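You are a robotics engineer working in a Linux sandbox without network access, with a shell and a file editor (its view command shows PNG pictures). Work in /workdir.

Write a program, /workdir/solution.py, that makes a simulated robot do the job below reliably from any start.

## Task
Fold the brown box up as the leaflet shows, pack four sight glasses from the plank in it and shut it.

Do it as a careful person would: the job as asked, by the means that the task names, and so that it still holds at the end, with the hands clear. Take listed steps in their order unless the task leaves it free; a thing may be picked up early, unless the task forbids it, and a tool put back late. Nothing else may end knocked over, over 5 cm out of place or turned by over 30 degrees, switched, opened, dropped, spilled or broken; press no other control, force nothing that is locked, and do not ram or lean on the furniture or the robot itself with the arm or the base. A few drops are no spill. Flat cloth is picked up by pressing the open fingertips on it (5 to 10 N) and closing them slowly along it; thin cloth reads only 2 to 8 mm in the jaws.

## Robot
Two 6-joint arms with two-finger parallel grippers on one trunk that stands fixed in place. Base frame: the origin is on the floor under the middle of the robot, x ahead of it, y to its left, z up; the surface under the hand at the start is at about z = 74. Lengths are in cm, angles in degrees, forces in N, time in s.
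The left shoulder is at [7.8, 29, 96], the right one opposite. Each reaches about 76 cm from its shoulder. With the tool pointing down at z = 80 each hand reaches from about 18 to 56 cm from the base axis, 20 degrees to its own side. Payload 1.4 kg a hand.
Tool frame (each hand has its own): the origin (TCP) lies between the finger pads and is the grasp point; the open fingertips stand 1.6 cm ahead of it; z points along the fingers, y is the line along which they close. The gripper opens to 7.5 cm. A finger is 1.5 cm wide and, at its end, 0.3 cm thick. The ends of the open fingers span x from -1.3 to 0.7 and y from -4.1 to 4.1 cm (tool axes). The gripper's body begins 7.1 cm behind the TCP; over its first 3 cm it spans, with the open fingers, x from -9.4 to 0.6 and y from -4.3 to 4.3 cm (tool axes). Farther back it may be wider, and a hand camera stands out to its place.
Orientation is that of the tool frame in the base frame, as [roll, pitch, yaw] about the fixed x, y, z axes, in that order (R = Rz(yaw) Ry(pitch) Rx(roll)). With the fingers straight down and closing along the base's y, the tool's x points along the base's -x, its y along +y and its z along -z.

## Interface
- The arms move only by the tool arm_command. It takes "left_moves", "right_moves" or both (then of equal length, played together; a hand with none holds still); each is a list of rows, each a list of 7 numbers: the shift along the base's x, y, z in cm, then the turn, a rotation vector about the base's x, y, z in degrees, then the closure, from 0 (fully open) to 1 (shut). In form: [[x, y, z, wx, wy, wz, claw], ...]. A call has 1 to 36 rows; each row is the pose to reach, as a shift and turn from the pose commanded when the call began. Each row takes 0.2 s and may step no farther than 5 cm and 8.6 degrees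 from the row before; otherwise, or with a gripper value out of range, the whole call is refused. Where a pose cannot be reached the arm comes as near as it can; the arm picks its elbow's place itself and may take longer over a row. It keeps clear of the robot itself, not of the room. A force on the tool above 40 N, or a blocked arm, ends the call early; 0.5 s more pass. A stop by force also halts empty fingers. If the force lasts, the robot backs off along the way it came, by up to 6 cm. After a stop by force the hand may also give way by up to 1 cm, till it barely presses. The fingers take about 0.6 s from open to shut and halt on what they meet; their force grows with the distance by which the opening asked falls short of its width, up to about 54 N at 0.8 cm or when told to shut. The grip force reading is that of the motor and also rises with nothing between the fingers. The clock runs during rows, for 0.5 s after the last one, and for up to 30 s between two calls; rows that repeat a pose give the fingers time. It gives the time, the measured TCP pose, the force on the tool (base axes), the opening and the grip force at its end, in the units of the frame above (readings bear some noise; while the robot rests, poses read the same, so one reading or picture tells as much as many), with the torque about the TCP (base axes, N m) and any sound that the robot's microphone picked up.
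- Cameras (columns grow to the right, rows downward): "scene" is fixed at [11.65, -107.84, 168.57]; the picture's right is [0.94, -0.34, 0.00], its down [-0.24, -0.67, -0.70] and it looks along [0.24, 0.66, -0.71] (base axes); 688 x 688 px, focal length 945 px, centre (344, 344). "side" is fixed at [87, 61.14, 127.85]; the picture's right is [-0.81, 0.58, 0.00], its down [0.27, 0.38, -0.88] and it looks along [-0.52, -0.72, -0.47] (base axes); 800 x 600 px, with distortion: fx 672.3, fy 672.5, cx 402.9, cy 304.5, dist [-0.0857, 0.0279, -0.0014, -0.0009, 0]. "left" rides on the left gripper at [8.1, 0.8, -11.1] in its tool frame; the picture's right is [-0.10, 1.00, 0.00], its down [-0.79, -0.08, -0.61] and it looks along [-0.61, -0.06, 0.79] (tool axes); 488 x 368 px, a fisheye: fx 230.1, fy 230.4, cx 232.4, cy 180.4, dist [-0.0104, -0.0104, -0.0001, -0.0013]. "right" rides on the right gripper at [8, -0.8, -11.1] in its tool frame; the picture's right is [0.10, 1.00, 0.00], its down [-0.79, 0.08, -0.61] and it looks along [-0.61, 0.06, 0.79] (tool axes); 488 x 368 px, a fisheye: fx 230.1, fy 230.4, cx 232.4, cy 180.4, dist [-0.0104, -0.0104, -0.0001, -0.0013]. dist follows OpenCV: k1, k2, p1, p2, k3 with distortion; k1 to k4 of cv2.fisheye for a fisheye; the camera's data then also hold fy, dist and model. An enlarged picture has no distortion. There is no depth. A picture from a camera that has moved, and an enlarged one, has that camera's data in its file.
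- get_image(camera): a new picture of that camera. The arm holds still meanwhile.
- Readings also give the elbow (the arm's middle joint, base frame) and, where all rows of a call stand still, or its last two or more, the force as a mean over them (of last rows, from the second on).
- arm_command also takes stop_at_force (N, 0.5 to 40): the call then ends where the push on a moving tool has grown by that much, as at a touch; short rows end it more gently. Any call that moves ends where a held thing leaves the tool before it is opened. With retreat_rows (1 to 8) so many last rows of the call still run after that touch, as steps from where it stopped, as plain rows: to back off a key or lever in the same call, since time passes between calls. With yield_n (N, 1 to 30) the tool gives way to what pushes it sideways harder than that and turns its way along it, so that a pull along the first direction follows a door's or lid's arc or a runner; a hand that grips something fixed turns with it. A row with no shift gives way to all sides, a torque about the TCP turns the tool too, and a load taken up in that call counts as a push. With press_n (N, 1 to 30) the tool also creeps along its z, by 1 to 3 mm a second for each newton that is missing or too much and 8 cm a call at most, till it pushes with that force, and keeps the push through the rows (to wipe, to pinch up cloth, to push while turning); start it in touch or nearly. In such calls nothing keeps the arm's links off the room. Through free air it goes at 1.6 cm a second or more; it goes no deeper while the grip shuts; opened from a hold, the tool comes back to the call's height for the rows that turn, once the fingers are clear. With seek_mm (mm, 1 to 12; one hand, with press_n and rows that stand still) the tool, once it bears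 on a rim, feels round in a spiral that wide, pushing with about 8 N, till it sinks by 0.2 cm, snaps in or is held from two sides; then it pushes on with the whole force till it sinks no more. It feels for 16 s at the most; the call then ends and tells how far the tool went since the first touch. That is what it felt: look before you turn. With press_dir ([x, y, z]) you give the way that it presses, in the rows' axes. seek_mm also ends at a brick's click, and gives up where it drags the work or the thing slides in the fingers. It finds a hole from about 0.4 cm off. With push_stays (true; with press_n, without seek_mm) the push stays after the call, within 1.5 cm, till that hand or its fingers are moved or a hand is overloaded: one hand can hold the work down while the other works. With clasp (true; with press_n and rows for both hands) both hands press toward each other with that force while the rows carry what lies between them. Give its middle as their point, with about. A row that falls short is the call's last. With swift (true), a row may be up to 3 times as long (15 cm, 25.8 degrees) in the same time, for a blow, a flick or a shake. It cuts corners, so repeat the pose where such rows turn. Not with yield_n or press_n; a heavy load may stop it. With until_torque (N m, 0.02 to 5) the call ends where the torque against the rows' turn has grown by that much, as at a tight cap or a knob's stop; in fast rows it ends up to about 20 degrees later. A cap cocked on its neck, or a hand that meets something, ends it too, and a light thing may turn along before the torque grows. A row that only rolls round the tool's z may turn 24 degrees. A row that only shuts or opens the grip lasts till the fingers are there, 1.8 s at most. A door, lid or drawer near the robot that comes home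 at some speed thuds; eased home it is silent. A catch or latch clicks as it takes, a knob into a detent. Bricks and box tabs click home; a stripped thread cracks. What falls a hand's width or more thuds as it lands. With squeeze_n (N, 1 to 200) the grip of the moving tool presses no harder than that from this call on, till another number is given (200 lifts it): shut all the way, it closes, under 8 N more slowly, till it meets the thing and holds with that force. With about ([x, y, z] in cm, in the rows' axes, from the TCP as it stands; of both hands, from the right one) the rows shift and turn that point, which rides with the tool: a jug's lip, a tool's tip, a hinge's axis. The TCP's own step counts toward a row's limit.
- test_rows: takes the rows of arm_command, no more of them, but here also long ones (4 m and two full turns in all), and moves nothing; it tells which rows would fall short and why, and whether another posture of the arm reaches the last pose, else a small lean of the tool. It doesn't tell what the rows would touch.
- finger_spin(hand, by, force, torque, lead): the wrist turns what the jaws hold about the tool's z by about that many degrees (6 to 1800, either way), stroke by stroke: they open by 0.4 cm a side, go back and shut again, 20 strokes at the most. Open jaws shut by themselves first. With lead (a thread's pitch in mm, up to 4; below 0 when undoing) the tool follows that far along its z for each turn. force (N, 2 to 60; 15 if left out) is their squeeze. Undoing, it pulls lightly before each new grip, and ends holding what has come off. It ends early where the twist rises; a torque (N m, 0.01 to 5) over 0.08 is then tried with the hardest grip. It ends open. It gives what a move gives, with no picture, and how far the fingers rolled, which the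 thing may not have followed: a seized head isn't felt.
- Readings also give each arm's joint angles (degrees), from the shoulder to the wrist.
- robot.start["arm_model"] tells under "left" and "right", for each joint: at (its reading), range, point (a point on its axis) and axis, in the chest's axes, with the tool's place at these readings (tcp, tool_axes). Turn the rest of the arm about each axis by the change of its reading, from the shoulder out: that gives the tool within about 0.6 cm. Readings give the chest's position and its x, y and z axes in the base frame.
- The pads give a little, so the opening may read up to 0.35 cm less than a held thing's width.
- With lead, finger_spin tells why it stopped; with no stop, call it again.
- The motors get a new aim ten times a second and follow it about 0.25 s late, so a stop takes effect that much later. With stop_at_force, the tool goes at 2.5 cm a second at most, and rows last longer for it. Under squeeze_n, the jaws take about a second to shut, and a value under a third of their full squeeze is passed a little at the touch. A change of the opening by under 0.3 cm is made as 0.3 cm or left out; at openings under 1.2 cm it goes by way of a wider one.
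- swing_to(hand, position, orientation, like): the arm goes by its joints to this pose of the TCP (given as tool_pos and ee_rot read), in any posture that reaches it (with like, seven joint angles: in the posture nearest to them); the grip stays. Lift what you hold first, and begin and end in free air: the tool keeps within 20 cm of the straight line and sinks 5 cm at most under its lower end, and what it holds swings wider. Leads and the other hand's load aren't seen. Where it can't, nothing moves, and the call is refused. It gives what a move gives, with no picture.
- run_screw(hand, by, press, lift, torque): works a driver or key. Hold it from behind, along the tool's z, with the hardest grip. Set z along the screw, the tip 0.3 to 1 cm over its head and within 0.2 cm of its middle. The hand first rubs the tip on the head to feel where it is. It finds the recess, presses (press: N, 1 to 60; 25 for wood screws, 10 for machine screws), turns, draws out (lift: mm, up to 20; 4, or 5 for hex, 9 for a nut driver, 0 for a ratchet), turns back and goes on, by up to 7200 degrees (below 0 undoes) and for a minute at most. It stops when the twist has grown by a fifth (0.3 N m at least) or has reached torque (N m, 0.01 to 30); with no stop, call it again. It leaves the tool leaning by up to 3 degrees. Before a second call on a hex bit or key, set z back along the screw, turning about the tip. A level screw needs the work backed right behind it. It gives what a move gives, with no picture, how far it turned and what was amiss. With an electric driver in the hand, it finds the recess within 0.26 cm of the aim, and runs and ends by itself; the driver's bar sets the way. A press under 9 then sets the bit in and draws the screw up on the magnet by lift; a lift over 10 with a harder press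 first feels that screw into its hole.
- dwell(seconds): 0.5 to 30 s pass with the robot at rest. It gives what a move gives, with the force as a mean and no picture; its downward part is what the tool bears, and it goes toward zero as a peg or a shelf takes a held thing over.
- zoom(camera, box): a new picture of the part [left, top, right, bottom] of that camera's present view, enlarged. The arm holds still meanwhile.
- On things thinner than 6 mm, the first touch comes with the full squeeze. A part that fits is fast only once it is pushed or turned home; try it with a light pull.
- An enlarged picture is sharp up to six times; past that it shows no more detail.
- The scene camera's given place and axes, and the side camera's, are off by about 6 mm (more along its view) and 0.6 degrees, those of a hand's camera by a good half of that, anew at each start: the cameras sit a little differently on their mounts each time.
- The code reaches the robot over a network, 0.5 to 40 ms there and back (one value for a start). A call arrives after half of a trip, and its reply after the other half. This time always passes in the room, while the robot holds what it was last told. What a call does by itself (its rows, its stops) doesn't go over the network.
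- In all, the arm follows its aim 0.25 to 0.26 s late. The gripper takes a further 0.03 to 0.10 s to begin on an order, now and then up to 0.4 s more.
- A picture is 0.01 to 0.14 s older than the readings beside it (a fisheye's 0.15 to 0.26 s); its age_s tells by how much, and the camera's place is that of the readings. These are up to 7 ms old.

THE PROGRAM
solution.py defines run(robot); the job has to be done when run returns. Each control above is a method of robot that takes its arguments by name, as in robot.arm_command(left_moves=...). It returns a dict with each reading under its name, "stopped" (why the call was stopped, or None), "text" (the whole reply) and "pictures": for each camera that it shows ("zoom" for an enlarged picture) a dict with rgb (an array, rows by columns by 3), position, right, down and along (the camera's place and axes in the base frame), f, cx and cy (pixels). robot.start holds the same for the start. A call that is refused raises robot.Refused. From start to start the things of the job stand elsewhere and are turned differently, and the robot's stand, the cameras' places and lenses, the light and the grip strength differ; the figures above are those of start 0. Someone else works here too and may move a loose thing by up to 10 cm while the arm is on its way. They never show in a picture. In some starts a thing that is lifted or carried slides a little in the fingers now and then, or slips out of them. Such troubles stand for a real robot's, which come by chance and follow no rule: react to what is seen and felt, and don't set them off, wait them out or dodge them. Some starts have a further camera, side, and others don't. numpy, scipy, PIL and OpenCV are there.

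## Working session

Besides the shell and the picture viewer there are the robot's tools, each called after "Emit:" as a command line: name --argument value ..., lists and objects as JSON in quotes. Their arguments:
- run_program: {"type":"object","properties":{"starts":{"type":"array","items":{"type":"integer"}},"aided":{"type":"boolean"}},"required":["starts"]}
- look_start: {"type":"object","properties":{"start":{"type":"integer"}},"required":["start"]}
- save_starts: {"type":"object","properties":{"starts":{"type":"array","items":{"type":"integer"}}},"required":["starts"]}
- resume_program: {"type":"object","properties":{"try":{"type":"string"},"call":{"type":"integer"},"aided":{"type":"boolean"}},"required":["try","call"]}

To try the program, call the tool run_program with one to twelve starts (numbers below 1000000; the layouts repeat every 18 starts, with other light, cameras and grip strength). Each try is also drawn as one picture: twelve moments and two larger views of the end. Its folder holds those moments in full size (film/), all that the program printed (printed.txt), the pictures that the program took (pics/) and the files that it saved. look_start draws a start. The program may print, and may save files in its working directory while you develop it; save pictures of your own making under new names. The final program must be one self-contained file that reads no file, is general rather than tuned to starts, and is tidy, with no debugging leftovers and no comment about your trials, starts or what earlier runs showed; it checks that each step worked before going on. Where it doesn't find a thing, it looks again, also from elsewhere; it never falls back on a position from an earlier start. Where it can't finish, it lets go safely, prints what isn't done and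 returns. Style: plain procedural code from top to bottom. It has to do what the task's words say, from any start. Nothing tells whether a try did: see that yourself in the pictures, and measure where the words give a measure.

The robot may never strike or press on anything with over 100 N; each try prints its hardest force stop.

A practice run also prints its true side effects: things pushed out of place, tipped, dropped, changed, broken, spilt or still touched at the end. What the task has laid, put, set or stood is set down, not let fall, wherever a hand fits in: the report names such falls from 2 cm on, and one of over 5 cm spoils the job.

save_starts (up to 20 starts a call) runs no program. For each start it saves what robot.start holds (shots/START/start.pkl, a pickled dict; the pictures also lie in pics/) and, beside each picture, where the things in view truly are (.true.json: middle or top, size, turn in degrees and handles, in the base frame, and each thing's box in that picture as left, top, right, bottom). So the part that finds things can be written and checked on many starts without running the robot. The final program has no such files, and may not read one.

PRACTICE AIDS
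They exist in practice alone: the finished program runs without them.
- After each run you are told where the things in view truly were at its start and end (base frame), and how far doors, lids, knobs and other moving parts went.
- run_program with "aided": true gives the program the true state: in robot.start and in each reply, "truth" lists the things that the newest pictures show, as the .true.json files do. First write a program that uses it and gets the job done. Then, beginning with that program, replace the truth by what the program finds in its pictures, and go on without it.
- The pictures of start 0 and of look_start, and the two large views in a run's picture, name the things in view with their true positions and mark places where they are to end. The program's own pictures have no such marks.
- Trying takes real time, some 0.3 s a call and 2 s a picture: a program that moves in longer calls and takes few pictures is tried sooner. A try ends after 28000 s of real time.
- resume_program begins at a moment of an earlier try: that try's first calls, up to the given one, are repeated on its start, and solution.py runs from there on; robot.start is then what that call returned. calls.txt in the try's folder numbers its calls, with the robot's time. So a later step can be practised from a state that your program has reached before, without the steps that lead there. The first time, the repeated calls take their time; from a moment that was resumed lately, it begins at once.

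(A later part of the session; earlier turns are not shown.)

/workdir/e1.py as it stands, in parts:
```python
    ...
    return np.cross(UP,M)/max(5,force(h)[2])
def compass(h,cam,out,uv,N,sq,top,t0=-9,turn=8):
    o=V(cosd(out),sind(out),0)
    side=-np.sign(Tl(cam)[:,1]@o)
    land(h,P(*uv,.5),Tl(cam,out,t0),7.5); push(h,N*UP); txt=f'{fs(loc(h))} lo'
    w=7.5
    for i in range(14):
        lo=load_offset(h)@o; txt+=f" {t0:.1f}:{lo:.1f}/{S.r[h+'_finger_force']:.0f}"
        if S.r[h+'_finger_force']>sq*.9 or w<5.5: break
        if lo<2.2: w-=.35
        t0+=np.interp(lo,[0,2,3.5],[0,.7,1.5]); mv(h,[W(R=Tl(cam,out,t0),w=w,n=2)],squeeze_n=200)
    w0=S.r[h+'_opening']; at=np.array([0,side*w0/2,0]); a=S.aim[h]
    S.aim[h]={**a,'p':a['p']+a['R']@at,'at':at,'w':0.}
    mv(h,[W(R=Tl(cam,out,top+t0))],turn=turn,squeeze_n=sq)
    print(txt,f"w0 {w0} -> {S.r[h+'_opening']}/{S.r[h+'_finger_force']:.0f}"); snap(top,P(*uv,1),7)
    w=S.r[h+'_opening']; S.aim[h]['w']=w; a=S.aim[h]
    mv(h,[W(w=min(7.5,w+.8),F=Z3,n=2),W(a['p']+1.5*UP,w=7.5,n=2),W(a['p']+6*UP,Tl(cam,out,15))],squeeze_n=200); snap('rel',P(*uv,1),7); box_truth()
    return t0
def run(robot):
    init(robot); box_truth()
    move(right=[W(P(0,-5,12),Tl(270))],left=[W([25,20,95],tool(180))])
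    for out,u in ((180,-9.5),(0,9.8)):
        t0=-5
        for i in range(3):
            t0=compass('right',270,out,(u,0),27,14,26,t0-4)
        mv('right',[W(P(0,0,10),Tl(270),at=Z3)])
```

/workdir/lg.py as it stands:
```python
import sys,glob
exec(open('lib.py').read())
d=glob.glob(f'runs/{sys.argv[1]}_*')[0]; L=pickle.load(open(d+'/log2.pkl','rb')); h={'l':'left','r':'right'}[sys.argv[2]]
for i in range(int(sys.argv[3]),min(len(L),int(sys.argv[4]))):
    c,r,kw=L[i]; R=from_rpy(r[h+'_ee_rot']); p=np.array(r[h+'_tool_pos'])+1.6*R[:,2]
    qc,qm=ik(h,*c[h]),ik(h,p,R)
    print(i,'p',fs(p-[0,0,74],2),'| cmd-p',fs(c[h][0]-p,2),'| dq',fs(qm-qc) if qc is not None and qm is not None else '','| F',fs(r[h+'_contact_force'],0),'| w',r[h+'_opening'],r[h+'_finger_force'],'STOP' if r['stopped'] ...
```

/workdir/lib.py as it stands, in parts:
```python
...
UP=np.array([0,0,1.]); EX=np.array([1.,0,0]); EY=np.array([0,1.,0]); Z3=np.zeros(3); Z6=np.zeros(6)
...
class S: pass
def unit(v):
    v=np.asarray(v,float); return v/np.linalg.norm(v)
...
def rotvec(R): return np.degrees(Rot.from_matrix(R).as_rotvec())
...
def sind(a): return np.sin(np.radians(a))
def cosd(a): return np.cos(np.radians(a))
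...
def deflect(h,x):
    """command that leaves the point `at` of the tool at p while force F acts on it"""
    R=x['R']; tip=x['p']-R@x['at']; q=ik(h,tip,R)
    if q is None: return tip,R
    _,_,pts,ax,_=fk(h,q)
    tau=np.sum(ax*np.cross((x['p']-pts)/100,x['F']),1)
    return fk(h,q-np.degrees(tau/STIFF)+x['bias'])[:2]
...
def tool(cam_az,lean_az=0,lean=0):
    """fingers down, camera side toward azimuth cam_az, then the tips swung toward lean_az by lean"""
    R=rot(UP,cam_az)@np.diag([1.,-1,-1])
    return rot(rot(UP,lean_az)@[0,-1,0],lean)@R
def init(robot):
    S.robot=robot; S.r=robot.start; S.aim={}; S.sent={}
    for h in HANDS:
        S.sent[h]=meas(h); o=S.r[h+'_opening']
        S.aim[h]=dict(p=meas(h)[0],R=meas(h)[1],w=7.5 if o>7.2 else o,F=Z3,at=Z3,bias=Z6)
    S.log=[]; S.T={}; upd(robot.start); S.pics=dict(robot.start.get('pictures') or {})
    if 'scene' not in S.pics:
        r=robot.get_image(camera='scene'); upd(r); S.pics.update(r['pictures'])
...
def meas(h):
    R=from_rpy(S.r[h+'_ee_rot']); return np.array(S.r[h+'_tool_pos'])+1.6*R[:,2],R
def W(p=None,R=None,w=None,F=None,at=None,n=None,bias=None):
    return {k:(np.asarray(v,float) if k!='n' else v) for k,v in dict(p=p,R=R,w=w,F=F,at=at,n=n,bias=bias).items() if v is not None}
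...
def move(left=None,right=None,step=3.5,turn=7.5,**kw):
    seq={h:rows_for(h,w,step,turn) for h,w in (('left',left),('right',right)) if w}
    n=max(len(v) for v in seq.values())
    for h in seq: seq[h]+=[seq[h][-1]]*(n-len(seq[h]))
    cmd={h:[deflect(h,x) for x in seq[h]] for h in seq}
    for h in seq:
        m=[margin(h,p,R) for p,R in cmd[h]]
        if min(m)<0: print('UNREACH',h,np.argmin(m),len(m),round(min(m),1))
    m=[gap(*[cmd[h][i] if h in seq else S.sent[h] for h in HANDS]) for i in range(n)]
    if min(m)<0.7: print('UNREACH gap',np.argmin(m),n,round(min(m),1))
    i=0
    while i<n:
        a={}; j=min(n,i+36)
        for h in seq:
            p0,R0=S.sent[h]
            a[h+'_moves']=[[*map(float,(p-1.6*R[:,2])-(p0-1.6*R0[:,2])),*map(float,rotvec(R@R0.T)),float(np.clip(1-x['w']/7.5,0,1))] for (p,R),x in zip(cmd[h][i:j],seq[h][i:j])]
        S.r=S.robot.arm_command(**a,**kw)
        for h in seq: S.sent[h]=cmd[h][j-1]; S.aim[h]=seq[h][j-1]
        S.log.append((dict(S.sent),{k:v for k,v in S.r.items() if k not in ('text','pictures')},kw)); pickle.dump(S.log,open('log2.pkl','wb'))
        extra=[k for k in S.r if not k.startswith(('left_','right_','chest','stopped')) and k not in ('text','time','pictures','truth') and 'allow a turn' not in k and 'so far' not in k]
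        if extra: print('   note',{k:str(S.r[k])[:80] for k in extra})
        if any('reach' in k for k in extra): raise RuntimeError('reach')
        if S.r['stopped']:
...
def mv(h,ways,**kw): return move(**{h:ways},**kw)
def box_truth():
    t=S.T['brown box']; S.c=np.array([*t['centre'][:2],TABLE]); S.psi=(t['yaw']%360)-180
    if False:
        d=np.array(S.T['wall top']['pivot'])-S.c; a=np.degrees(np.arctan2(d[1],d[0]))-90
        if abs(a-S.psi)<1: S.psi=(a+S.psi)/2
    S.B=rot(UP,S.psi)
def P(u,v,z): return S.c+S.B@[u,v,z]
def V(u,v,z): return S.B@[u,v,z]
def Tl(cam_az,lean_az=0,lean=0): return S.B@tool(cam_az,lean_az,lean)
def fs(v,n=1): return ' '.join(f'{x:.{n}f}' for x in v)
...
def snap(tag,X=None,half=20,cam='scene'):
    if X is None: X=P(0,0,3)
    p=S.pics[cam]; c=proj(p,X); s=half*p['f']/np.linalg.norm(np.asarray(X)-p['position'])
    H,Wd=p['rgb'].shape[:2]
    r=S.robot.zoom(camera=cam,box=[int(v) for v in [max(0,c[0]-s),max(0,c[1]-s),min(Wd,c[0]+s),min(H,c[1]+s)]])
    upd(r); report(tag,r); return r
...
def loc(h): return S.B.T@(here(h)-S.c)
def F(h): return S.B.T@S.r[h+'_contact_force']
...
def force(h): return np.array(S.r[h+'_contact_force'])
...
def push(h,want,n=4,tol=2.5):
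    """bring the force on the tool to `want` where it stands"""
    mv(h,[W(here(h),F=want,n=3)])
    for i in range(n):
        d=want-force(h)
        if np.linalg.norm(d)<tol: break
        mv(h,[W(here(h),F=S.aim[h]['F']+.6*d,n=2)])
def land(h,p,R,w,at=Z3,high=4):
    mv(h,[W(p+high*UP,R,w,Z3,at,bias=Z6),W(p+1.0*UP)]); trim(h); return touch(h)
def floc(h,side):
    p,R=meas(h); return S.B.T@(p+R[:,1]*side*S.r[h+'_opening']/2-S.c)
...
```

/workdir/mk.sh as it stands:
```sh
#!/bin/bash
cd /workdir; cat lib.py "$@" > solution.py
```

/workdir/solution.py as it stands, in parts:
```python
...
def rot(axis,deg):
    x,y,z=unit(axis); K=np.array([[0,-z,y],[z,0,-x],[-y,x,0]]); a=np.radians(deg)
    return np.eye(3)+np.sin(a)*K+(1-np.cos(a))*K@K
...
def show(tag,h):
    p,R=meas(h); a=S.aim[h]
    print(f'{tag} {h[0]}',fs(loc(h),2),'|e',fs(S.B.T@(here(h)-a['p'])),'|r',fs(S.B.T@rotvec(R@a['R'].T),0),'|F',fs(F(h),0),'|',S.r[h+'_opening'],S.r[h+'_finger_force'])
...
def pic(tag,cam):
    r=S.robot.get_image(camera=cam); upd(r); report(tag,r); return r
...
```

Emit:
run_program --starts '[15]' --aided true

```text
start 15: the program crashed; ended at 29 s after 30 calls; force stops 0; side effects: sg box is still touched; sg box right side is still touched; picture: runs/035_start15/film.png
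truly, at the start (base frame, cm): brown box middle [43.7, -16.9, 74.1], turned -174.0 degrees; sight glass middle [48.5, 8.7, 75.8], turned 80.0 degrees; brown box inside top [43.7, -17.1, 74.3], turned -174.0 degrees; sight glass middle [32.5, 8.7, 75.8], turned 0.0 degrees; sight glass middle [56.5, 8.7, 75.8], turned 120.0 degrees; sight glass middle [40.5, 8.7, 75.8], turned 40.0 degrees; plank middle [44.5, 8.7, 74.4], turned -90.0 degrees; brown box right side middle [33.4, -18.0, 74.1], turned to 0.0 degrees (shut 90.0, open 0.0); brown box right front ear middle [32.3, -7.0, 74.1], turned to -0.0 degrees (shut 90.0, open 0.0); brown box inner wall middle [42.1, -1.3, 74.1], turned to 0.0 degrees (shut 90.0, open 0.0); brown box wall top middle [42.3, -3.7, 74.1], turned to -0.0 degrees (shut 90.0, open 0.0); brown box front wall middle [42.6, -6.2, 74.1], turned to -0.0 degrees (shut 90.0, open 0.0); brown box right back ear middle [34.5, -28.7, 74.1], turned to 0.0 degrees (shut 90.0, open 0.0); brown box back wall middle [44.8, -27.7, 74.1], turned to -0.0 degrees (shut 90.0, open 0.0); brown box left front ear middle [52.8, -4.9, 74.1], turned to -0.0 degrees (shut 90.0, open 0.0); duster middle [64.8, 21.9, 76.0], its own corners [[53.0, 22.4, 74.1], [65.1, 27.8, 74.1], [76.0, 13.9, 76.5], [72.8, 23.3, 75.8]], 21% lying open
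truly, at the end (base frame, cm): brown box middle [43.4, -16.9, 74.1], turned -174.0 degrees; sight glass middle [48.5, 8.7, 75.8], turned 80.0 degrees; brown box inside top [43.4, -17.1, 74.3], turned -174.0 degrees; sight glass middle [32.5, 8.7, 75.8], turned 0.0 degrees; sight glass middle [56.5, 8.7, 75.8], turned 120.0 degrees; sight glass middle [40.5, 8.7, 75.8], turned 40.0 degrees; brown box right side middle [33.2, -18.0, 74.2], turned to 1.4 degrees (shut 90.0, open 0.0); brown box right back ear middle [34.3, -28.7, 74.2], turned to 0.0 degrees (shut 90.0, open 0.0); brown box right front ear middle [32.0, -7.0, 74.2], turned to 0.0 degrees (shut 90.0, open 0.0); brown box back wall middle [44.5, -27.7, 74.1], turned to 0.1 degrees (shut 90.0, open 0.0); brown box front wall middle [42.3, -6.1, 74.2], turned to 0.0 degrees (shut 90.0, open 0.0); brown box wall top middle [42.0, -3.6, 74.2], turned to -0.0 degrees (shut 90.0, open 0.0); brown box inner wall middle [41.8, -1.2, 74.2], turned to -0.0 degrees (shut 90.0, open 0.0); brown box left side middle [53.7, -15.8, 74.2], turned to 0.0 degrees (shut 90.0, open 0.0); brown box right lid wing middle [36.3, -39.2, 74.2], turned to 0.0 degrees (shut 90.0, open 0.0); brown box left back ear middle [54.8, -26.5, 74.2], turned to 0.0 degrees (shut 90.0, open 0.0)
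truly, parts that move: brown box right side turns from 90 (shut) to 0 (open) degrees: 0 at the start, 0 to 1.4 on the way, 1.4 at the end; brown box right front ear turns from 90 (shut) to 0 (open) degrees: -0 at the start, -0 to -0 on the way, 0 at the end; brown box inner wall turns from 90 (shut) to 0 (open) degrees: 0 at the start, 0 to 0 on the way, -0 at the end; brown box wall top turns from 90 (shut) to 0 (open) degrees: -0 at the start, -0 to -0 on the way, -0 at the end; brown box front wall turns from 90 (shut) to 0 (open) degrees: -0 at the start, -0 to -0 on the way, 0 at the end; brown box right back ear turns from 90 (shut) to 0 (open) degrees: 0 at the start, 0 to 0 on the way, 0 at the end; brown box back wall turns from 90 (shut) to 0 (open) degrees: -0 at the start, -0 to 0.1 on the way, 0.1 at the end; brown box left front ear turns from 90 (shut) to 0 (open) degrees: -0 at the start, -0 to -0 on the way, -0 at the end
Traceback (most recent call last):
  File "solution.py", line 215, in run
    t0=compass('right',270,out,(u,0),27,14,26,t0-4)
  File "solution.py", line 204, in compass
    mv(h,[W(R=Tl(cam,out,top+t0))],turn=turn,squeeze_n=sq)
    ~~^^^^^^^^^^^^^^^^^^^^^^^^^^^^^^^^^^^^^^^^^^^^^^^^^^^^
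  File "solution.py", line 126, in mv
    def mv(h,ways,**kw): return move(**{h:ways},**kw)
                                ~~~~^^^^^^^^^^^^^^^^^
  File "solution.py", line 111, in move
    S.r=S.robot.arm_command(**a,**kw)
        ~~~~~~~~~~~~~~~~~~~^^^^^^^^^^
Refused: row 1 steps farther than a row can; nothing moved
```

```bash
cd /workdir && python3 lg.py 035 r 14 31 && python3 - <<'EOF'
s=open('lib.py').read()
s=s.replace("""    cmd={h:[deflect(h,x) for x in seq[h]] for h in seq}
""","""    cmd={h:[deflect(h,x) for x in seq[h]] for h in seq}
    i=0; big=3 if kw.get('swift') else 1
    while i<n:
        prev={h:cmd[h][i-1] if i else S.sent[h] for h in seq}
        if any(np.linalg.norm(cmd[h][i][0]-prev[h][0])>4.5*big or np.linalg.norm(rotvec(cmd[h][i][1]@prev[h][1].T))>8.5*big for h in seq):
            for h in seq:
                (p0,R0),(p1,R1)=prev[h],cmd[h][i]
                cmd[h].insert(i,((p0+p1)/2,Rot.from_rotvec(rotvec(R1@R0.T)/2,degrees=True).as_matrix()@R0)); seq[h].insert(i,seq[h][i])
            n+=1
        else: i+=1
""")
s+='''def drag(h,to):
    land(h,P(0,-5,.3),Tl(270),7.5); push(h,8*UP); p=S.aim[h]['p']; f=S.aim[h]['F']; d=np.r_[to-S.c[:2],0]
    mv(h,[W(F=f-5*unit(d)),W(p+d)],step=.7); mv(h,[W(F=Z3),W(S.aim[h]['p']+7*UP)]); snap('drag'); box_truth()
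    if 'Fake' in str(S.robot): S.c=np.r_[to,74]; S.T['brown box']['centre']=[*to,74]
def load_offset(h):
    R=meas(h)[1]; M=np.array(S.r[h+'_moment'])*100+np.cross(-1.6*R[:,2],force(h))
    return np.cross(UP,M)/max(5,force(h)[2])
'''
open('lib.py','w').write(s)
s=open('e1.py').read()
s=s[s.index('def compass'):]
s=s.replace("    for out,u in","    drag('right',np.array([40.5,-17]))\n    for out,u in").replace("t0=-5\n","t0=-3\n")
open('e1.py','w').write(s)
EOF
./mk.sh e1.py; python3 dry.py 15
```

```text
14 p 33.64 -17.95 0.19 | cmd-p -1.62 0.93 -1.13 | dq -0.2 -1.3 -0.6 0.4 -4.8 1.6 | F 4 -1 26 | w 7.43 0.0 
15 p 33.85 -17.84 0.26 | cmd-p -1.02 0.97 -1.04 | dq -0.0 -1.1 -0.8 1.8 -4.2 1.1 | F 1 -1 27 | w 7.44 0.1 
16 p 34.02 -17.97 0.26 | cmd-p -0.87 1.22 -1.00 | dq 0.0 -1.1 -0.4 1.6 -4.7 0.7 | F -1 -0 27 | w 7.46 0.1 
17 p 34.04 -17.93 0.23 | cmd-p -0.57 1.30 -0.96 | dq 0.2 -1.3 0.1 1.5 -4.7 0.5 | F 0 -1 20 | w 7.46 0.1 
18 p 34.11 -17.87 0.14 | cmd-p -0.31 1.36 -0.85 | dq 0.1 -0.8 -0.5 2.7 -4.3 0.3 | F -1 -0 18 | w 7.48 0.0 
19 p 34.14 -17.90 0.02 | cmd-p -0.01 1.50 -0.74 | dq -0.1 -1.0 0.0 2.5 -3.8 0.3 | F -2 -2 18 | w 7.48 0.0 
20 p 34.15 -17.84 -0.05 | cmd-p 0.31 1.56 -0.68 | dq 0.2 -0.8 -0.1 3.2 -4.0 0.1 | F -1 -3 16 | w 7.49 0.0 
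21 p 34.16 -17.79 -0.11 | cmd-p 0.64 1.62 -0.64 | dq 0.1 -0.7 -0.1 3.9 -3.4 -0.1 | F -2 -2 13 | w 7.5 0.1 
22 p 34.20 -17.79 -0.21 | cmd-p 0.93 1.73 -0.58 | dq 0.1 -0.6 0.0 4.2 -3.3 -0.2 | F -4 -4 13 | w 7.5 0.0 
23 p 34.25 -17.77 -0.22 | cmd-p 0.88 1.71 -0.57 | dq 0.0 -0.5 -0.1 4.3 -3.3 -0.2 | F -3 -2 15 | w 7.18 4.3 
24 p 34.28 -17.77 -0.20 | cmd-p 0.87 1.72 -0.59 | dq 0.0 -0.7 0.1 4.0 -3.3 -0.2 | F -1 -1 15 | w 6.95 5.0 
25 p 34.34 -17.69 -0.21 | cmd-p 0.82 1.64 -0.58 | dq 0.2 -0.5 -0.2 4.1 -3.4 -0.3 | F -6 -4 15 | w 6.52 3.1 
26 p 34.32 -17.82 -0.22 | cmd-p 0.85 1.77 -0.57 | dq -0.0 -0.7 0.2 3.9 -3.4 -0.3 | F -2 -1 16 | w 6.32 11.7 
27 p 34.17 -17.86 -0.21 | cmd-p 1.00 1.81 -0.58 | dq 0.0 -0.6 0.0 4.3 -3.3 -0.4 | F -4 -0 15 | w 5.99 12.3 
28 p 34.03 -17.83 -0.19 | cmd-p 1.14 1.78 -0.60 | dq 0.1 -0.6 -0.1 4.8 -3.2 -0.6 | F -4 -1 15 | w 5.68 13.2 
15 [('UNREACH right 3 5 -99', 'UNREACH right '), ('UNREACH right 0 1 -99', 'UNREACH right '), ('UNREACH right 0 1 -99', 'UNREACH right '), ('UNREACH right 0 1 -99', 'UNREACH right '), ('UNREACH right 0 1 -99', 'UNREACH right '), ('UNREACH right 0 3 -99', 'UNREACH right ')]
```

```bash
cd /workdir && cat > e1.py <<'EOF'
def repoint(h,at):
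    a=S.aim[h]; S.aim[h]={**a,'p':a['p']+a['R']@(at-a['at']),'at':at}
def compass(h,cam,out,uv,N,sq,top,t0=-9,turn=8,**kw):
    o=V(cosd(out),sind(out),0)
    side=-np.sign(Tl(cam)[:,1]@o); outer=np.array([0,-side*3.75,0])
    land(h,P(*uv,0),Tl(cam,out,t0),7.5,at=outer); push(h,N*UP); txt=f'{fs(loc(h))} lo'
    dz=lambda: floc(h,side)[2]-floc(h,-side)[2]
    def more(): return S.aim[h]['F']+.7*(N-force(h)[2])*UP
    last=dz(); moved=False
    for i in range(12):
        t0+=1.5; mv(h,[W(R=Tl(cam,out,t0),F=more(),n=2)],squeeze_n=200)
        txt+=f" {t0:.1f}:{floc(h,side)[2]:.2f},{floc(h,-side)[2]:.2f},{load_offset(h)@o:.1f},{force(h)[2]:.0f}"
        if load_offset(h)@o<1.8: break
    repoint(h,Z3); w=7.5
    while w>5.3 and S.r[h+'_finger_force']<sq*.9:
        w-=.35; mv(h,[W(w=w,F=more())]); txt+=f" w{S.r[h+'_finger_force']:.0f}"
    w0=S.r[h+'_opening']; repoint(h,np.array([0,side*w0/2,0])); S.aim[h]['w']=0.
    mv(h,[W(R=Tl(cam,out,top+t0))],turn=turn,squeeze_n=sq,**kw)
    print(txt,f"w0 {w0} -> {S.r[h+'_opening']}/{S.r[h+'_finger_force']:.0f} F",fs(F(h),0)); snap(top,P(*uv,1),7)
    w=S.r[h+'_opening']; S.aim[h]['w']=w; a=S.aim[h]
    mv(h,[W(w=min(7.5,w+.8),F=Z3,n=2),W(a['p']+1.5*UP,w=7.5,n=2),W(a['p']+6*UP,Tl(cam,out,15))],squeeze_n=200); snap('rel',P(*uv,1),7); box_truth()
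    return t0
def run(robot):
    init(robot); box_truth()
    move(right=[W(P(0,-5,12),Tl(270))],left=[W([25,20,95],tool(180))])
    drag('right',np.array([40.5,-17]))
    for out,u in ((180,-13.2),(0,13.6)):
        t0=-3
        for i in range(2):
            t0=compass('right',270,out,(u,0),27,14,26,max(-9,t0-5))
        mv('right',[W(P(0,0,10),Tl(270),at=Z3)])
EOF
./mk.sh e1.py; python3 dry.py 15
```

```text
15 []
```

Emit:
run_program --starts '[15]' --aided true

```text
start 15: the program ran to its end; ended at 115 s after 121 calls; force stops 2, the hardest at 41 N; side effects: none; picture: runs/036_start15/film.png
truly, at the start (base frame, cm): brown box middle [43.7, -16.9, 74.1], turned -174.0 degrees; sight glass middle [48.5, 8.7, 75.8], turned 80.0 degrees; brown box inside top [43.7, -17.1, 74.3], turned -174.0 degrees; sight glass middle [32.5, 8.7, 75.8], turned 0.0 degrees; sight glass middle [56.5, 8.7, 75.8], turned 120.0 degrees; sight glass middle [40.5, 8.7, 75.8], turned 40.0 degrees; plank middle [44.5, 8.7, 74.4], turned -90.0 degrees; brown box right side middle [33.4, -18.0, 74.1], turned to 0.0 degrees (shut 90.0, open 0.0); brown box right front ear middle [32.3, -7.0, 74.1], turned to -0.0 degrees (shut 90.0, open 0.0); brown box inner wall middle [42.1, -1.3, 74.1], turned to 0.0 degrees (shut 90.0, open 0.0); brown box wall top middle [42.3, -3.7, 74.1], turned to -0.0 degrees (shut 90.0, open 0.0); brown box front wall middle [42.6, -6.2, 74.1], turned to -0.0 degrees (shut 90.0, open 0.0); brown box right back ear middle [34.5, -28.7, 74.1], turned to 0.0 degrees (shut 90.0, open 0.0); brown box back wall middle [44.8, -27.7, 74.1], turned to -0.0 degrees (shut 90.0, open 0.0); brown box left front ear middle [52.8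, -4.9, 74.1], turned to -0.0 degrees (shut 90.0, open 0.0); duster middle [64.8, 21.9, 76.0], its own corners [[53.0, 22.4, 74.1], [65.1, 27.8, 74.1], [76.0, 13.9, 76.5], [72.8, 23.3, 75.8]], 21% lying open
truly, at the end (base frame, cm): brown box middle [40.6, -17.4, 74.2], turned -173.0 degrees; sight glass middle [48.5, 8.7, 75.8], turned 80.0 degrees; brown box inside top [40.6, -17.5, 74.3], turned -173.0 degrees; sight glass middle [32.5, 8.7, 75.8], turned 0.0 degrees; sight glass middle [56.5, 8.7, 75.8], turned 120.0 degrees; sight glass middle [40.5, 8.7, 75.8], turned 40.0 degrees; brown box right side middle [30.4, -18.6, 74.7], turned to 13.8 degrees (shut 90.0, open 0.0); brown box left side middle [50.8, -16.1, 74.2], turned to 0.2 degrees (shut 90.0, open 0.0); brown box back wall middle [41.9, -28.1, 74.2], turned to -0.0 degrees (shut 90.0, open 0.0); brown box front wall middle [39.3, -6.6, 74.2], turned to 0.3 degrees (shut 90.0, open 0.0); brown box wall top middle [39.0, -4.1, 74.2], turned to -0.0 degrees (shut 90.0, open 0.0); brown box right back ear middle [31.7, -29.3, 74.7], turned to 0.3 degrees (shut 90.0, open 0.0); brown box left back ear middle [52.1, -26.8, 74.2], turned to 0.4 degrees (shut 90.0, open 0.0); brown box right front ear middle [29.1, -7.6, 74.7], turned to 0.0 degrees (shut 90.0, open 0.0); brown box left front ear middle [49.5, -5.2, 74.2], turned to 0.1 degrees (shut 90.0, open 0.0); brown box inner wall middle [38.7, -1.7, 74.2], turned to -0.0 degrees (shut 90.0, open 0.0)
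truly, parts that move: brown box right side turns from 90 (shut) to 0 (open) degrees: 0 at the start, 0 to 13.8 on the way, 13.8 at the end; brown box right front ear turns from 90 (shut) to 0 (open) degrees: -0 at the start, -0 to -0 on the way, 0 at the end; brown box inner wall turns from 90 (shut) to 0 (open) degrees: 0 at the start, 0 to 0 on the way, -0 at the end; brown box wall top turns from 90 (shut) to 0 (open) degrees: -0 at the start, -0 to -0 on the way, -0 at the end; brown box front wall turns from 90 (shut) to 0 (open) degrees: -0 at the start, -0 to 0.3 on the way, 0.3 at the end; brown box right back ear turns from 90 (shut) to 0 (open) degrees: 0 at the start, 0 to 0.3 on the way, 0.3 at the end; brown box back wall turns from 90 (shut) to 0 (open) degrees: -0 at the start, -0 to 0.2 on the way, -0 at the end; brown box left front ear turns from 90 (shut) to 0 (open) degrees: -0 at the start, -0 to 0.1 on the way, 0.1 at the end
== drag box 41.1 -17.2 7
-14.5 0.2 -0.3 lo -6.5:0.47,-0.37,3.8,29 -5.0:0.40,-0.30,3.6,30 -3.5:0.27,-0.25,3.5,27 -2.0:0.05,-0.27,3.6,29 -0.5:-0.15,-0.27,3.7,28 1.0:-0.25,-0.21,-4.4,25 w2 w5 w5 w6 w7 w13 w0 5.65 -> 2.87/0 F 2 1 28
== 26 box 40.7 -17.3 7; NS 3
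== rel box 40.7 -17.3 7; NS 3
STOP row 3 (right hand): the force on the tool passed 
-13.5 0.3 -0.3 lo -2.5:0.11,-0.27,3.6,27 -1.0:-0.03,-0.27,3.5,27 0.5:-0.20,-0.26,3.6,26 2.0:-0.34,-0.25,-4.5,30 w0 w0 w3 w16 w0 6.42 -> 6.61/0 F 1 2 11
== 26 box 40.7 -17.3 7; NS 14
== rel box 40.7 -17.3 7; NS 14
12.8 0.1 -1.0 lo -6.5:-0.20,-1.07,4.1,28 -5.0:-0.38,-1.07,4.1,27 -3.5:-0.52,-1.07,-4.0,27 w0 w0 w7 w21 w0 6.54 -> 3.94/0 F -5 0 29
== 26 box 40.6 -17.3 7; NS 14
== rel box 40.7 -17.3 7; NS 14
STOP row 3 (right hand): the force on the tool passed 
12.9 0.1 -0.9 lo -7.0:0.20,-0.88,4.2,26 -5.5:-0.03,-0.93,4.2,28 -4.0:-0.24,-0.94,4.1,26 -2.5:-0.36,-0.95,-3.8,28 w0 w5 w10 w21 w0 6.46 -> 2.18/0 F -5 2 12
== 26 box 40.9 -17.2 6; NS 14
== rel box 40.6 -17.4 7; NS 14
```

```bash
cd /workdir && cat > e1.py <<'EOF'
def repoint(h,at):
    a=S.aim[h]; S.aim[h]={**a,'p':a['p']+a['R']@(at-a['at']),'at':at}
def compass(h,cam,out,uv,N,sq,top,t0=-9,turn=8,**kw):
    o=V(cosd(out),sind(out),0)
    side=-np.sign(Tl(cam)[:,1]@o); outer=np.array([0,-side*3.75,0])
    land(h,P(*uv,0),Tl(cam,out,t0),7.5,at=outer); push(h,N*UP); txt=f'{fs(loc(h))}'
    def more(): return S.aim[h]['F']+.7*(N-force(h)[2])*UP
    for i in range(24):
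        t0+=.7; mv(h,[W(R=Tl(cam,out,t0),F=more())],squeeze_n=200)
        if load_offset(h)@o<1.5: break
    txt+=f' t0 {t0:.1f} lo {load_offset(h)@o:.1f}'
    repoint(h,Z3); w=7.5
    while w>5.3 and S.r[h+'_finger_force']<sq*.8:
        w-=.35; mv(h,[W(w=w,F=more())]); txt+=f" w{S.r[h+'_finger_force']:.0f}"
    w0=S.r[h+'_opening']; repoint(h,np.array([0,side*w0/2,0])); S.aim[h]['w']=0.
    print(txt,f"w0 {w0}")
    for t in range(7,top+1,7):
        mv(h,[W(R=Tl(cam,out,t+t0),F=more())],turn=4,squeeze_n=sq,**kw)
        print(f"{t}: {S.r[h+'_opening']}/{S.r[h+'_finger_force']:.0f} F",fs(F(h),0),end=' ')
        if t%14==0 or t==top: snap('',P(*uv,1),7)
        if S.r[h+'_opening']<3.5: break
    w=S.r[h+'_opening']; S.aim[h]['w']=w; a=S.aim[h]
    mv(h,[W(w=min(7.5,w+.8),F=Z3,n=2),W(a['p']+1.5*UP,w=7.5,n=2),W(a['p']+6*UP,Tl(cam,out,15))],squeeze_n=200); snap('rel',P(*uv,1),7); box_truth()
    return t0
def run(robot):
    init(robot); box_truth()
    move(right=[W(P(0,-5,12),Tl(270))],left=[W([25,20,95],tool(180))])
    drag('right',np.array([40.5,-17]))
    for out,u,v in ((180,-13.0,-11),(0,13.4,-11)):
        t0=-3
        for i in range(1):
            t0=compass('right',270,out,(u,v),23,12,35,max(-7,t0-4))
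        mv('right',[W(P(0,0,10),Tl(270),at=Z3)])
EOF
./mk.sh e1.py; python3 dry.py 15
```

```text
15 []
```

Emit:
run_program --starts '[15]' --aided true

```text
start 15: the program ran to its end; ended at 83 s after 93 calls; force stops 0; side effects: none; picture: runs/037_start15/film.png
truly, at the start (base frame, cm): brown box middle [43.7, -16.9, 74.1], turned -174.0 degrees; sight glass middle [48.5, 8.7, 75.8], turned 80.0 degrees; brown box inside top [43.7, -17.1, 74.3], turned -174.0 degrees; sight glass middle [32.5, 8.7, 75.8], turned 0.0 degrees; sight glass middle [56.5, 8.7, 75.8], turned 120.0 degrees; sight glass middle [40.5, 8.7, 75.8], turned 40.0 degrees; plank middle [44.5, 8.7, 74.4], turned -90.0 degrees; brown box right side middle [33.4, -18.0, 74.1], turned to 0.0 degrees (shut 90.0, open 0.0); brown box right front ear middle [32.3, -7.0, 74.1], turned to -0.0 degrees (shut 90.0, open 0.0); brown box inner wall middle [42.1, -1.3, 74.1], turned to 0.0 degrees (shut 90.0, open 0.0); brown box wall top middle [42.3, -3.7, 74.1], turned to -0.0 degrees (shut 90.0, open 0.0); brown box front wall middle [42.6, -6.2, 74.1], turned to -0.0 degrees (shut 90.0, open 0.0); brown box right back ear middle [34.5, -28.7, 74.1], turned to 0.0 degrees (shut 90.0, open 0.0); brown box back wall middle [44.8, -27.7, 74.1], turned to -0.0 degrees (shut 90.0, open 0.0); brown box left front ear middle [52.8, -4.9, 74.1], turned to -0.0 degrees (shut 90.0, open 0.0); duster middle [64.8, 21.9, 76.0], its own corners [[53.0, 22.4, 74.1], [65.1, 27.8, 74.1], [76.0, 13.9, 76.5], [72.8, 23.3, 75.8]], 21% lying open
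truly, at the end (base frame, cm): brown box middle [42.7, -16.7, 74.2], turned -172.0 degrees; sight glass middle [48.5, 8.7, 75.8], turned 80.0 degrees; brown box inside top [42.7, -16.8, 74.3], turned -172.0 degrees; sight glass middle [32.5, 8.7, 75.8], turned 0.0 degrees; sight glass middle [56.5, 8.7, 75.8], turned 120.0 degrees; sight glass middle [40.5, 8.7, 75.8], turned 40.0 degrees; brown box left side middle [52.9, -15.3, 74.4], turned to 6.3 degrees (shut 90.0, open 0.0); brown box right side middle [32.5, -18.0, 74.3], turned to 4.5 degrees (shut 90.0, open 0.0); brown box back wall middle [44.2, -27.4, 74.1], turned to 0.0 degrees (shut 90.0, open 0.0); brown box front wall middle [41.3, -5.9, 74.2], turned to -0.0 degrees (shut 90.0, open 0.0); brown box wall top middle [40.9, -3.5, 74.1], turned to 0.0 degrees (shut 90.0, open 0.0); brown box left back ear middle [54.3, -25.9, 74.7], turned to 6.9 degrees (shut 90.0, open 0.0); brown box right back ear middle [34.0, -28.7, 74.7], turned to 9.1 degrees (shut 90.0, open 0.0); brown box left front ear middle [51.4, -4.3, 74.4], turned to 0.1 degrees (shut 90.0, open 0.0); brown box right front ear middle [31.0, -7.1, 74.3], turned to -0.0 degrees (shut 90.0, open 0.0); brown box inner wall middle [40.6, -1.0, 74.2], turned to 0.0 degrees (shut 90.0, open 0.0)
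truly, parts that move: brown box right side turns from 90 (shut) to 0 (open) degrees: 0 at the start, 0 to 16.7 on the way, 4.5 at the end; brown box right front ear turns from 90 (shut) to 0 (open) degrees: -0 at the start, -0 to -0 on the way, -0 at the end; brown box inner wall turns from 90 (shut) to 0 (open) degrees: 0 at the start, 0 to 0 on the way, 0 at the end; brown box wall top turns from 90 (shut) to 0 (open) degrees: -0 at the start, -0 to -0 on the way, 0 at the end; brown box front wall turns from 90 (shut) to 0 (open) degrees: -0 at the start, -0 to 0.2 on the way, -0 at the end; brown box right back ear turns from 90 (shut) to 0 (open) degrees: 0 at the start, 0 to 23.9 on the way, 9.1 at the end; brown box back wall turns from 90 (shut) to 0 (open) degrees: -0 at the start, -0 to 1.8 on the way, 0 at the end; brown box left front ear turns from 90 (shut) to 0 (open) degrees: -0 at the start, -0 to 0.1 on the way, 0.1 at the end
== drag box 41.4 -17.2 7
-13.4 -10.8 -0.3 t0 0.0 lo -2.5 w0 w1 w4 w7 w13 w0 5.96
7: 5.93/12 F -1 3 22 14: 5.88/9 F 0 2 23 ==  box 41.3 -17.2 7; NbE 15; NS 12
21: 5.3/6 F 2 1 21 28: 3.72/0 F -2 -1 11 ==  box 41.7 -17.0 7; NbE 8; NS 4; FbE 1
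35: 2.2/0 F -6 -1 13 ==  box 41.7 -16.9 7; NbE 9; NS 4; FbE 1
== rel box 42.9 -16.7 8; NbE 10; NS 4; FbE 1
13.0 -11.1 -0.8 t0 -3.5 lo -3.0 w3 w5 w0 w8 w12 w0 5.99
7: 5.96/11 F -0 1 22 14: 5.92/9 F 1 1 22 ==  box 43.2 -16.7 8; FbE 15; FS 12; NbE 9; NS 4
21: 5.74/8 F 2 1 20 28: 3.02/0 F 2 -1 15 ==  box 42.9 -16.6 8; FbE 7; FS 6; NbE 9; NS 4
== rel box 42.7 -16.7 8; FbE 7; FS 6; NbE 9; NS 4
```

```bash
cd /workdir && python3 - <<'EOF'
s=open('e1.py').read()
s=s.replace("7.5,at=outer); push(h,N*UP); txt=f'{fs(loc(h))}'","""7.5,at=outer); push(h,7*UP,2); txt=f'{fs(loc(h))}'
    mv(h,[W(F=S.aim[h]['F']+4*o),W(S.aim[h]['p']-1.4*o)],step=.2); txt+=f' > {fs(loc(h))} F {fs(F(h),0)}'; push(h,N*UP)""")
s=s.replace("""        mv(h,[W(R=Tl(cam,out,t+t0),F=more())],turn=4""","""        mv(h,[W(R=Tl(cam,out,t+t0),F=more()+(4*o if t in (14,21) else 0))],turn=4""")
s=s.replace("23,12,35","27,14,35")
open('e1.py','w').write(s)
EOF
./mk.sh e1.py; python3 dry.py 15
```

```text
15 []
```

Emit:
run_program --starts '[15]' --aided true

```text
start 15: the program ran to its end; ended at 94 s after 98 calls; force stops 0; side effects: none; picture: runs/038_start15/film.png
truly, at the start (base frame, cm): brown box middle [43.7, -16.9, 74.1], turned -174.0 degrees; sight glass middle [48.5, 8.7, 75.8], turned 80.0 degrees; brown box inside top [43.7, -17.1, 74.3], turned -174.0 degrees; sight glass middle [32.5, 8.7, 75.8], turned 0.0 degrees; sight glass middle [56.5, 8.7, 75.8], turned 120.0 degrees; sight glass middle [40.5, 8.7, 75.8], turned 40.0 degrees; plank middle [44.5, 8.7, 74.4], turned -90.0 degrees; brown box right side middle [33.4, -18.0, 74.1], turned to 0.0 degrees (shut 90.0, open 0.0); brown box right front ear middle [32.3, -7.0, 74.1], turned to -0.0 degrees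 (shut 90.0, open 0.0); brown box inner wall middle [42.1, -1.3, 74.1], turned to 0.0 degrees (shut 90.0, open 0.0); brown box wall top middle [42.3, -3.7, 74.1], turned to -0.0 degrees (shut 90.0, open 0.0); brown box front wall middle [42.6, -6.2, 74.1], turned to -0.0 degrees (shut 90.0, open 0.0); brown box right back ear middle [34.5, -28.7, 74.1], turned to 0.0 degrees (shut 90.0, open 0.0); brown box back wall middle [44.8, -27.7, 74.1], turned to -0.0 degrees (shut 90.0, open 0.0); brown box left front ear middle [52.8, -4.9, 74.1], turned to -0.0 degrees (shut 90.0, open 0.0); duster middle [64.8, 21.9, 76.0], its own corners [[53.0, 22.4, 74.1], [65.1, 27.8, 74.1], [76.0, 13.9, 76.5], [72.8, 23.3, 75.8]], 21% lying open
truly, at the end (base frame, cm): brown box middle [40.5, -17.6, 74.2], turned -173.0 degrees; sight glass middle [48.5, 8.7, 75.8], turned 80.0 degrees; brown box inside top [40.5, -17.8, 74.3], turned -173.0 degrees; sight glass middle [32.5, 8.7, 75.8], turned 0.0 degrees; sight glass middle [56.5, 8.7, 75.8], turned 120.0 degrees; sight glass middle [40.5, 8.7, 75.8], turned 40.0 degrees; brown box left side middle [50.7, -16.3, 74.6], turned to 11.0 degrees (shut 90.0, open 0.0); brown box right side middle [30.3, -18.9, 74.5], turned to 10.1 degrees (shut 90.0, open 0.0); brown box back wall middle [41.9, -28.3, 74.1], turned to 0.0 degrees (shut 90.0, open 0.0); brown box front wall middle [39.1, -6.9, 74.2], turned to -0.1 degrees (shut 90.0, open 0.0); brown box wall top middle [38.7, -4.4, 74.2], turned to 0.0 degrees (shut 90.0, open 0.0); brown box left back ear middle [52.0, -26.9, 74.8], turned to 5.7 degrees (shut 90.0, open 0.0); brown box right back ear middle [31.8, -29.6, 74.9], turned to 9.4 degrees (shut 90.0, open 0.0); brown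 box left front ear middle [49.2, -5.3, 74.6], turned to -0.1 degrees (shut 90.0, open 0.0); brown box right front ear middle [28.8, -8.0, 74.5], turned to -0.2 degrees (shut 90.0, open 0.0); brown box inner wall middle [38.4, -2.0, 74.2], turned to 0.0 degrees (shut 90.0, open 0.0)
truly, parts that move: brown box right side turns from 90 (shut) to 0 (open) degrees: 0 at the start, 0 to 32.1 on the way, 10.1 at the end; brown box right front ear turns from 90 (shut) to 0 (open) degrees: -0 at the start, -0.2 to -0 on the way, -0.2 at the end; brown box inner wall turns from 90 (shut) to 0 (open) degrees: 0 at the start, 0 to 0 on the way, 0 at the end; brown box wall top turns from 90 (shut) to 0 (open) degrees: -0 at the start, -0 to -0 on the way, 0 at the end; brown box front wall turns from 90 (shut) to 0 (open) degrees: -0 at the start, -0.1 to 0.2 on the way, -0.1 at the end; brown box right back ear turns from 90 (shut) to 0 (open) degrees: 0 at the start, 0 to 27.6 on the way, 9.4 at the end; brown box back wall turns from 90 (shut) to 0 (open) degrees: -0 at the start, -0 to 6.8 on the way, 0 at the end; brown box left front ear turns from 90 (shut) to 0 (open) degrees: -0 at the start, -0.1 to -0 on the way, -0.1 at the end
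== drag box 40.9 -17.6 7
-12.9 -10.9 -0.3 > -12.7 -10.9 -0.2 F -7 1 9 t0 0.7 lo -2.7 w1 w2 w11 w15 w0 6.35
7: 6.31/13 F -2 4 27 14: 6.25/9 F -4 3 24 ==  box 40.7 -17.6 7 tilt 1; NbE 19; bW 1; NS 13
21: 6.1/8 F -5 3 26 28: 5.22/6 F -4 1 17 ==  box 40.8 -17.6 7 tilt 5; NbE 28; bW 5; NS 29; FbE 4
35: 4.31/5 F -8 -1 18 ==  box 40.8 -17.6 7 tilt 5; NbE 27; bW 5; NS 32; FbE 5
== rel box 40.9 -17.5 7; NbE 9; NS 10; FbE 1
13.4 -11.0 -0.4 > 13.0 -11.0 -0.5 F 7 1 7 t0 -3.5 lo -3.8 w2 w4 w5 w15 w0 6.43
7: 6.4/14 F 2 1 27 14: 6.31/8 F 5 -0 27 ==  box 41.1 -17.5 7 tilt 2; FbE 15; bW 2; FS 14; NbE 9; NS 10
21: 6.04/10 F 9 -1 22 28: 5.69/9 F 10 -2 20 ==  box 41.1 -17.6 7 tilt 7; FbE 24; bW 7; FS 31; NbE 9; NS 10
35: 3.72/0 F 7 -0 24 ==  box 40.5 -17.6 7; FbE 6; FLw 1; FS 11; NbE 9; NS 10
== rel box 40.5 -17.6 7; FbE 6; FLw 1; FS 11; NbE 9; NS 10
```

```bash
cd /workdir && cp e1.py e_compass.py && tail -2 runs/038*/calls.txt
cat > e1.py <<'EOF'
def wallway(s,th,v,th0,z0,lean0,r=2.8):
    lean=np.interp(th,[50,130],[lean0,0])
    if th<=90:
        off=np.interp(th,[th0,90],[4.23*sind(th0),1.0])
        e=np.array([8.25+4.25*cosd(th)+.15*sind(th)+.33-off*sind(lean),z0+4.23*sind(th)-off])
    else:
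        rr=np.interp(th,[90,130],[3.2,r])
        e=np.array([8.25+rr*cosd(th)+.45*sind(th),z0+rr*sind(th)-.3*cosd(th)])
    f=np.interp(th,[th0,th0+15,180],[0,12.6+.2*th0,50])/(4.23 if th<=90 else rr)
    Ft=f*np.array([sind(th),-cosd(th)])+np.interp(th,[35,70],[8,0])*np.array([cosd(th),sind(th)])
    R=rot(V(0,s,0),-lean)@Tl(90,90,22)
    R=rot(V(0,-s,0),-lean)@Tl(90,90,22)
    return W(P(s*e[0],v,e[1]),R,0,V(s*Ft[0],0,Ft[1]))
def sweep(s,th0,lean0):
    v=-4
    land('left',P(-s*2.5,v+6,.3),Tl(215,-60,32),0); push('left',23*UP)
    w=wallway(s,th0,v,th0,0,lean0); print('lean',fs(S.B.T@w['R'][:,2]))
    land('right',P(s*14,v,.3),w['R'],0); z0=loc('right')[2]+.05; show('pre','right')
    w=wallway(s,th0,v,th0,z0,lean0)
    mv('right',[W(P(s*14,v,z0),F=Z3),W(w['p']),w],step=.4); show('c','right'); snap('c',P(s*9,v,2),9)
    a=th0
    for b in (40,90,130,160):
        mv('right',[wallway(s,t,v,th0,z0,lean0) for t in np.linspace(a,b,(b-a)//8+1)[1:]],step=1); a=b
        show(b,'right'); print('   holder',fs(F('left'),0),end=' '); pic(b,'side' if s<0 else 'left')
    mv('right',[wallway(s,t,v,th0,z0,lean0) for t in (140,120,100,80)]+[W(P(s*11,v,4),F=Z3),W(P(s*11,v,9))],step=1.5)
    mv('left',[W(F=Z3),W(S.aim['left']['p']+8*UP)]); pic('rel','side'); box_truth()
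def run(robot):
    init(robot); pic('a','side'); box_truth()
    move(right=[W(P(8,-6,12),Tl(200)),W(P(10,-6,10),Tl(90,90,22),0)],left=[W(P(0,8,12),Tl(215,-60,32),0)])
    sweep(1,11,0)
    mv('right',[W(P(-13,-4,9))])
    sweep(-1,10,12)
EOF
./mk.sh e1.py; sed -i 's/^def run(robot):/def run(robot):\n    if "Fake" in str(robot): [t for t in robot.truth if t["name"]=="brown box"][-1]["centre"]=[40.5,-17.6,74]/' solution.py; python3 dry.py 15
```

```text
97 92.8 s zoom
98 94.3 s arm_command
15 []
```

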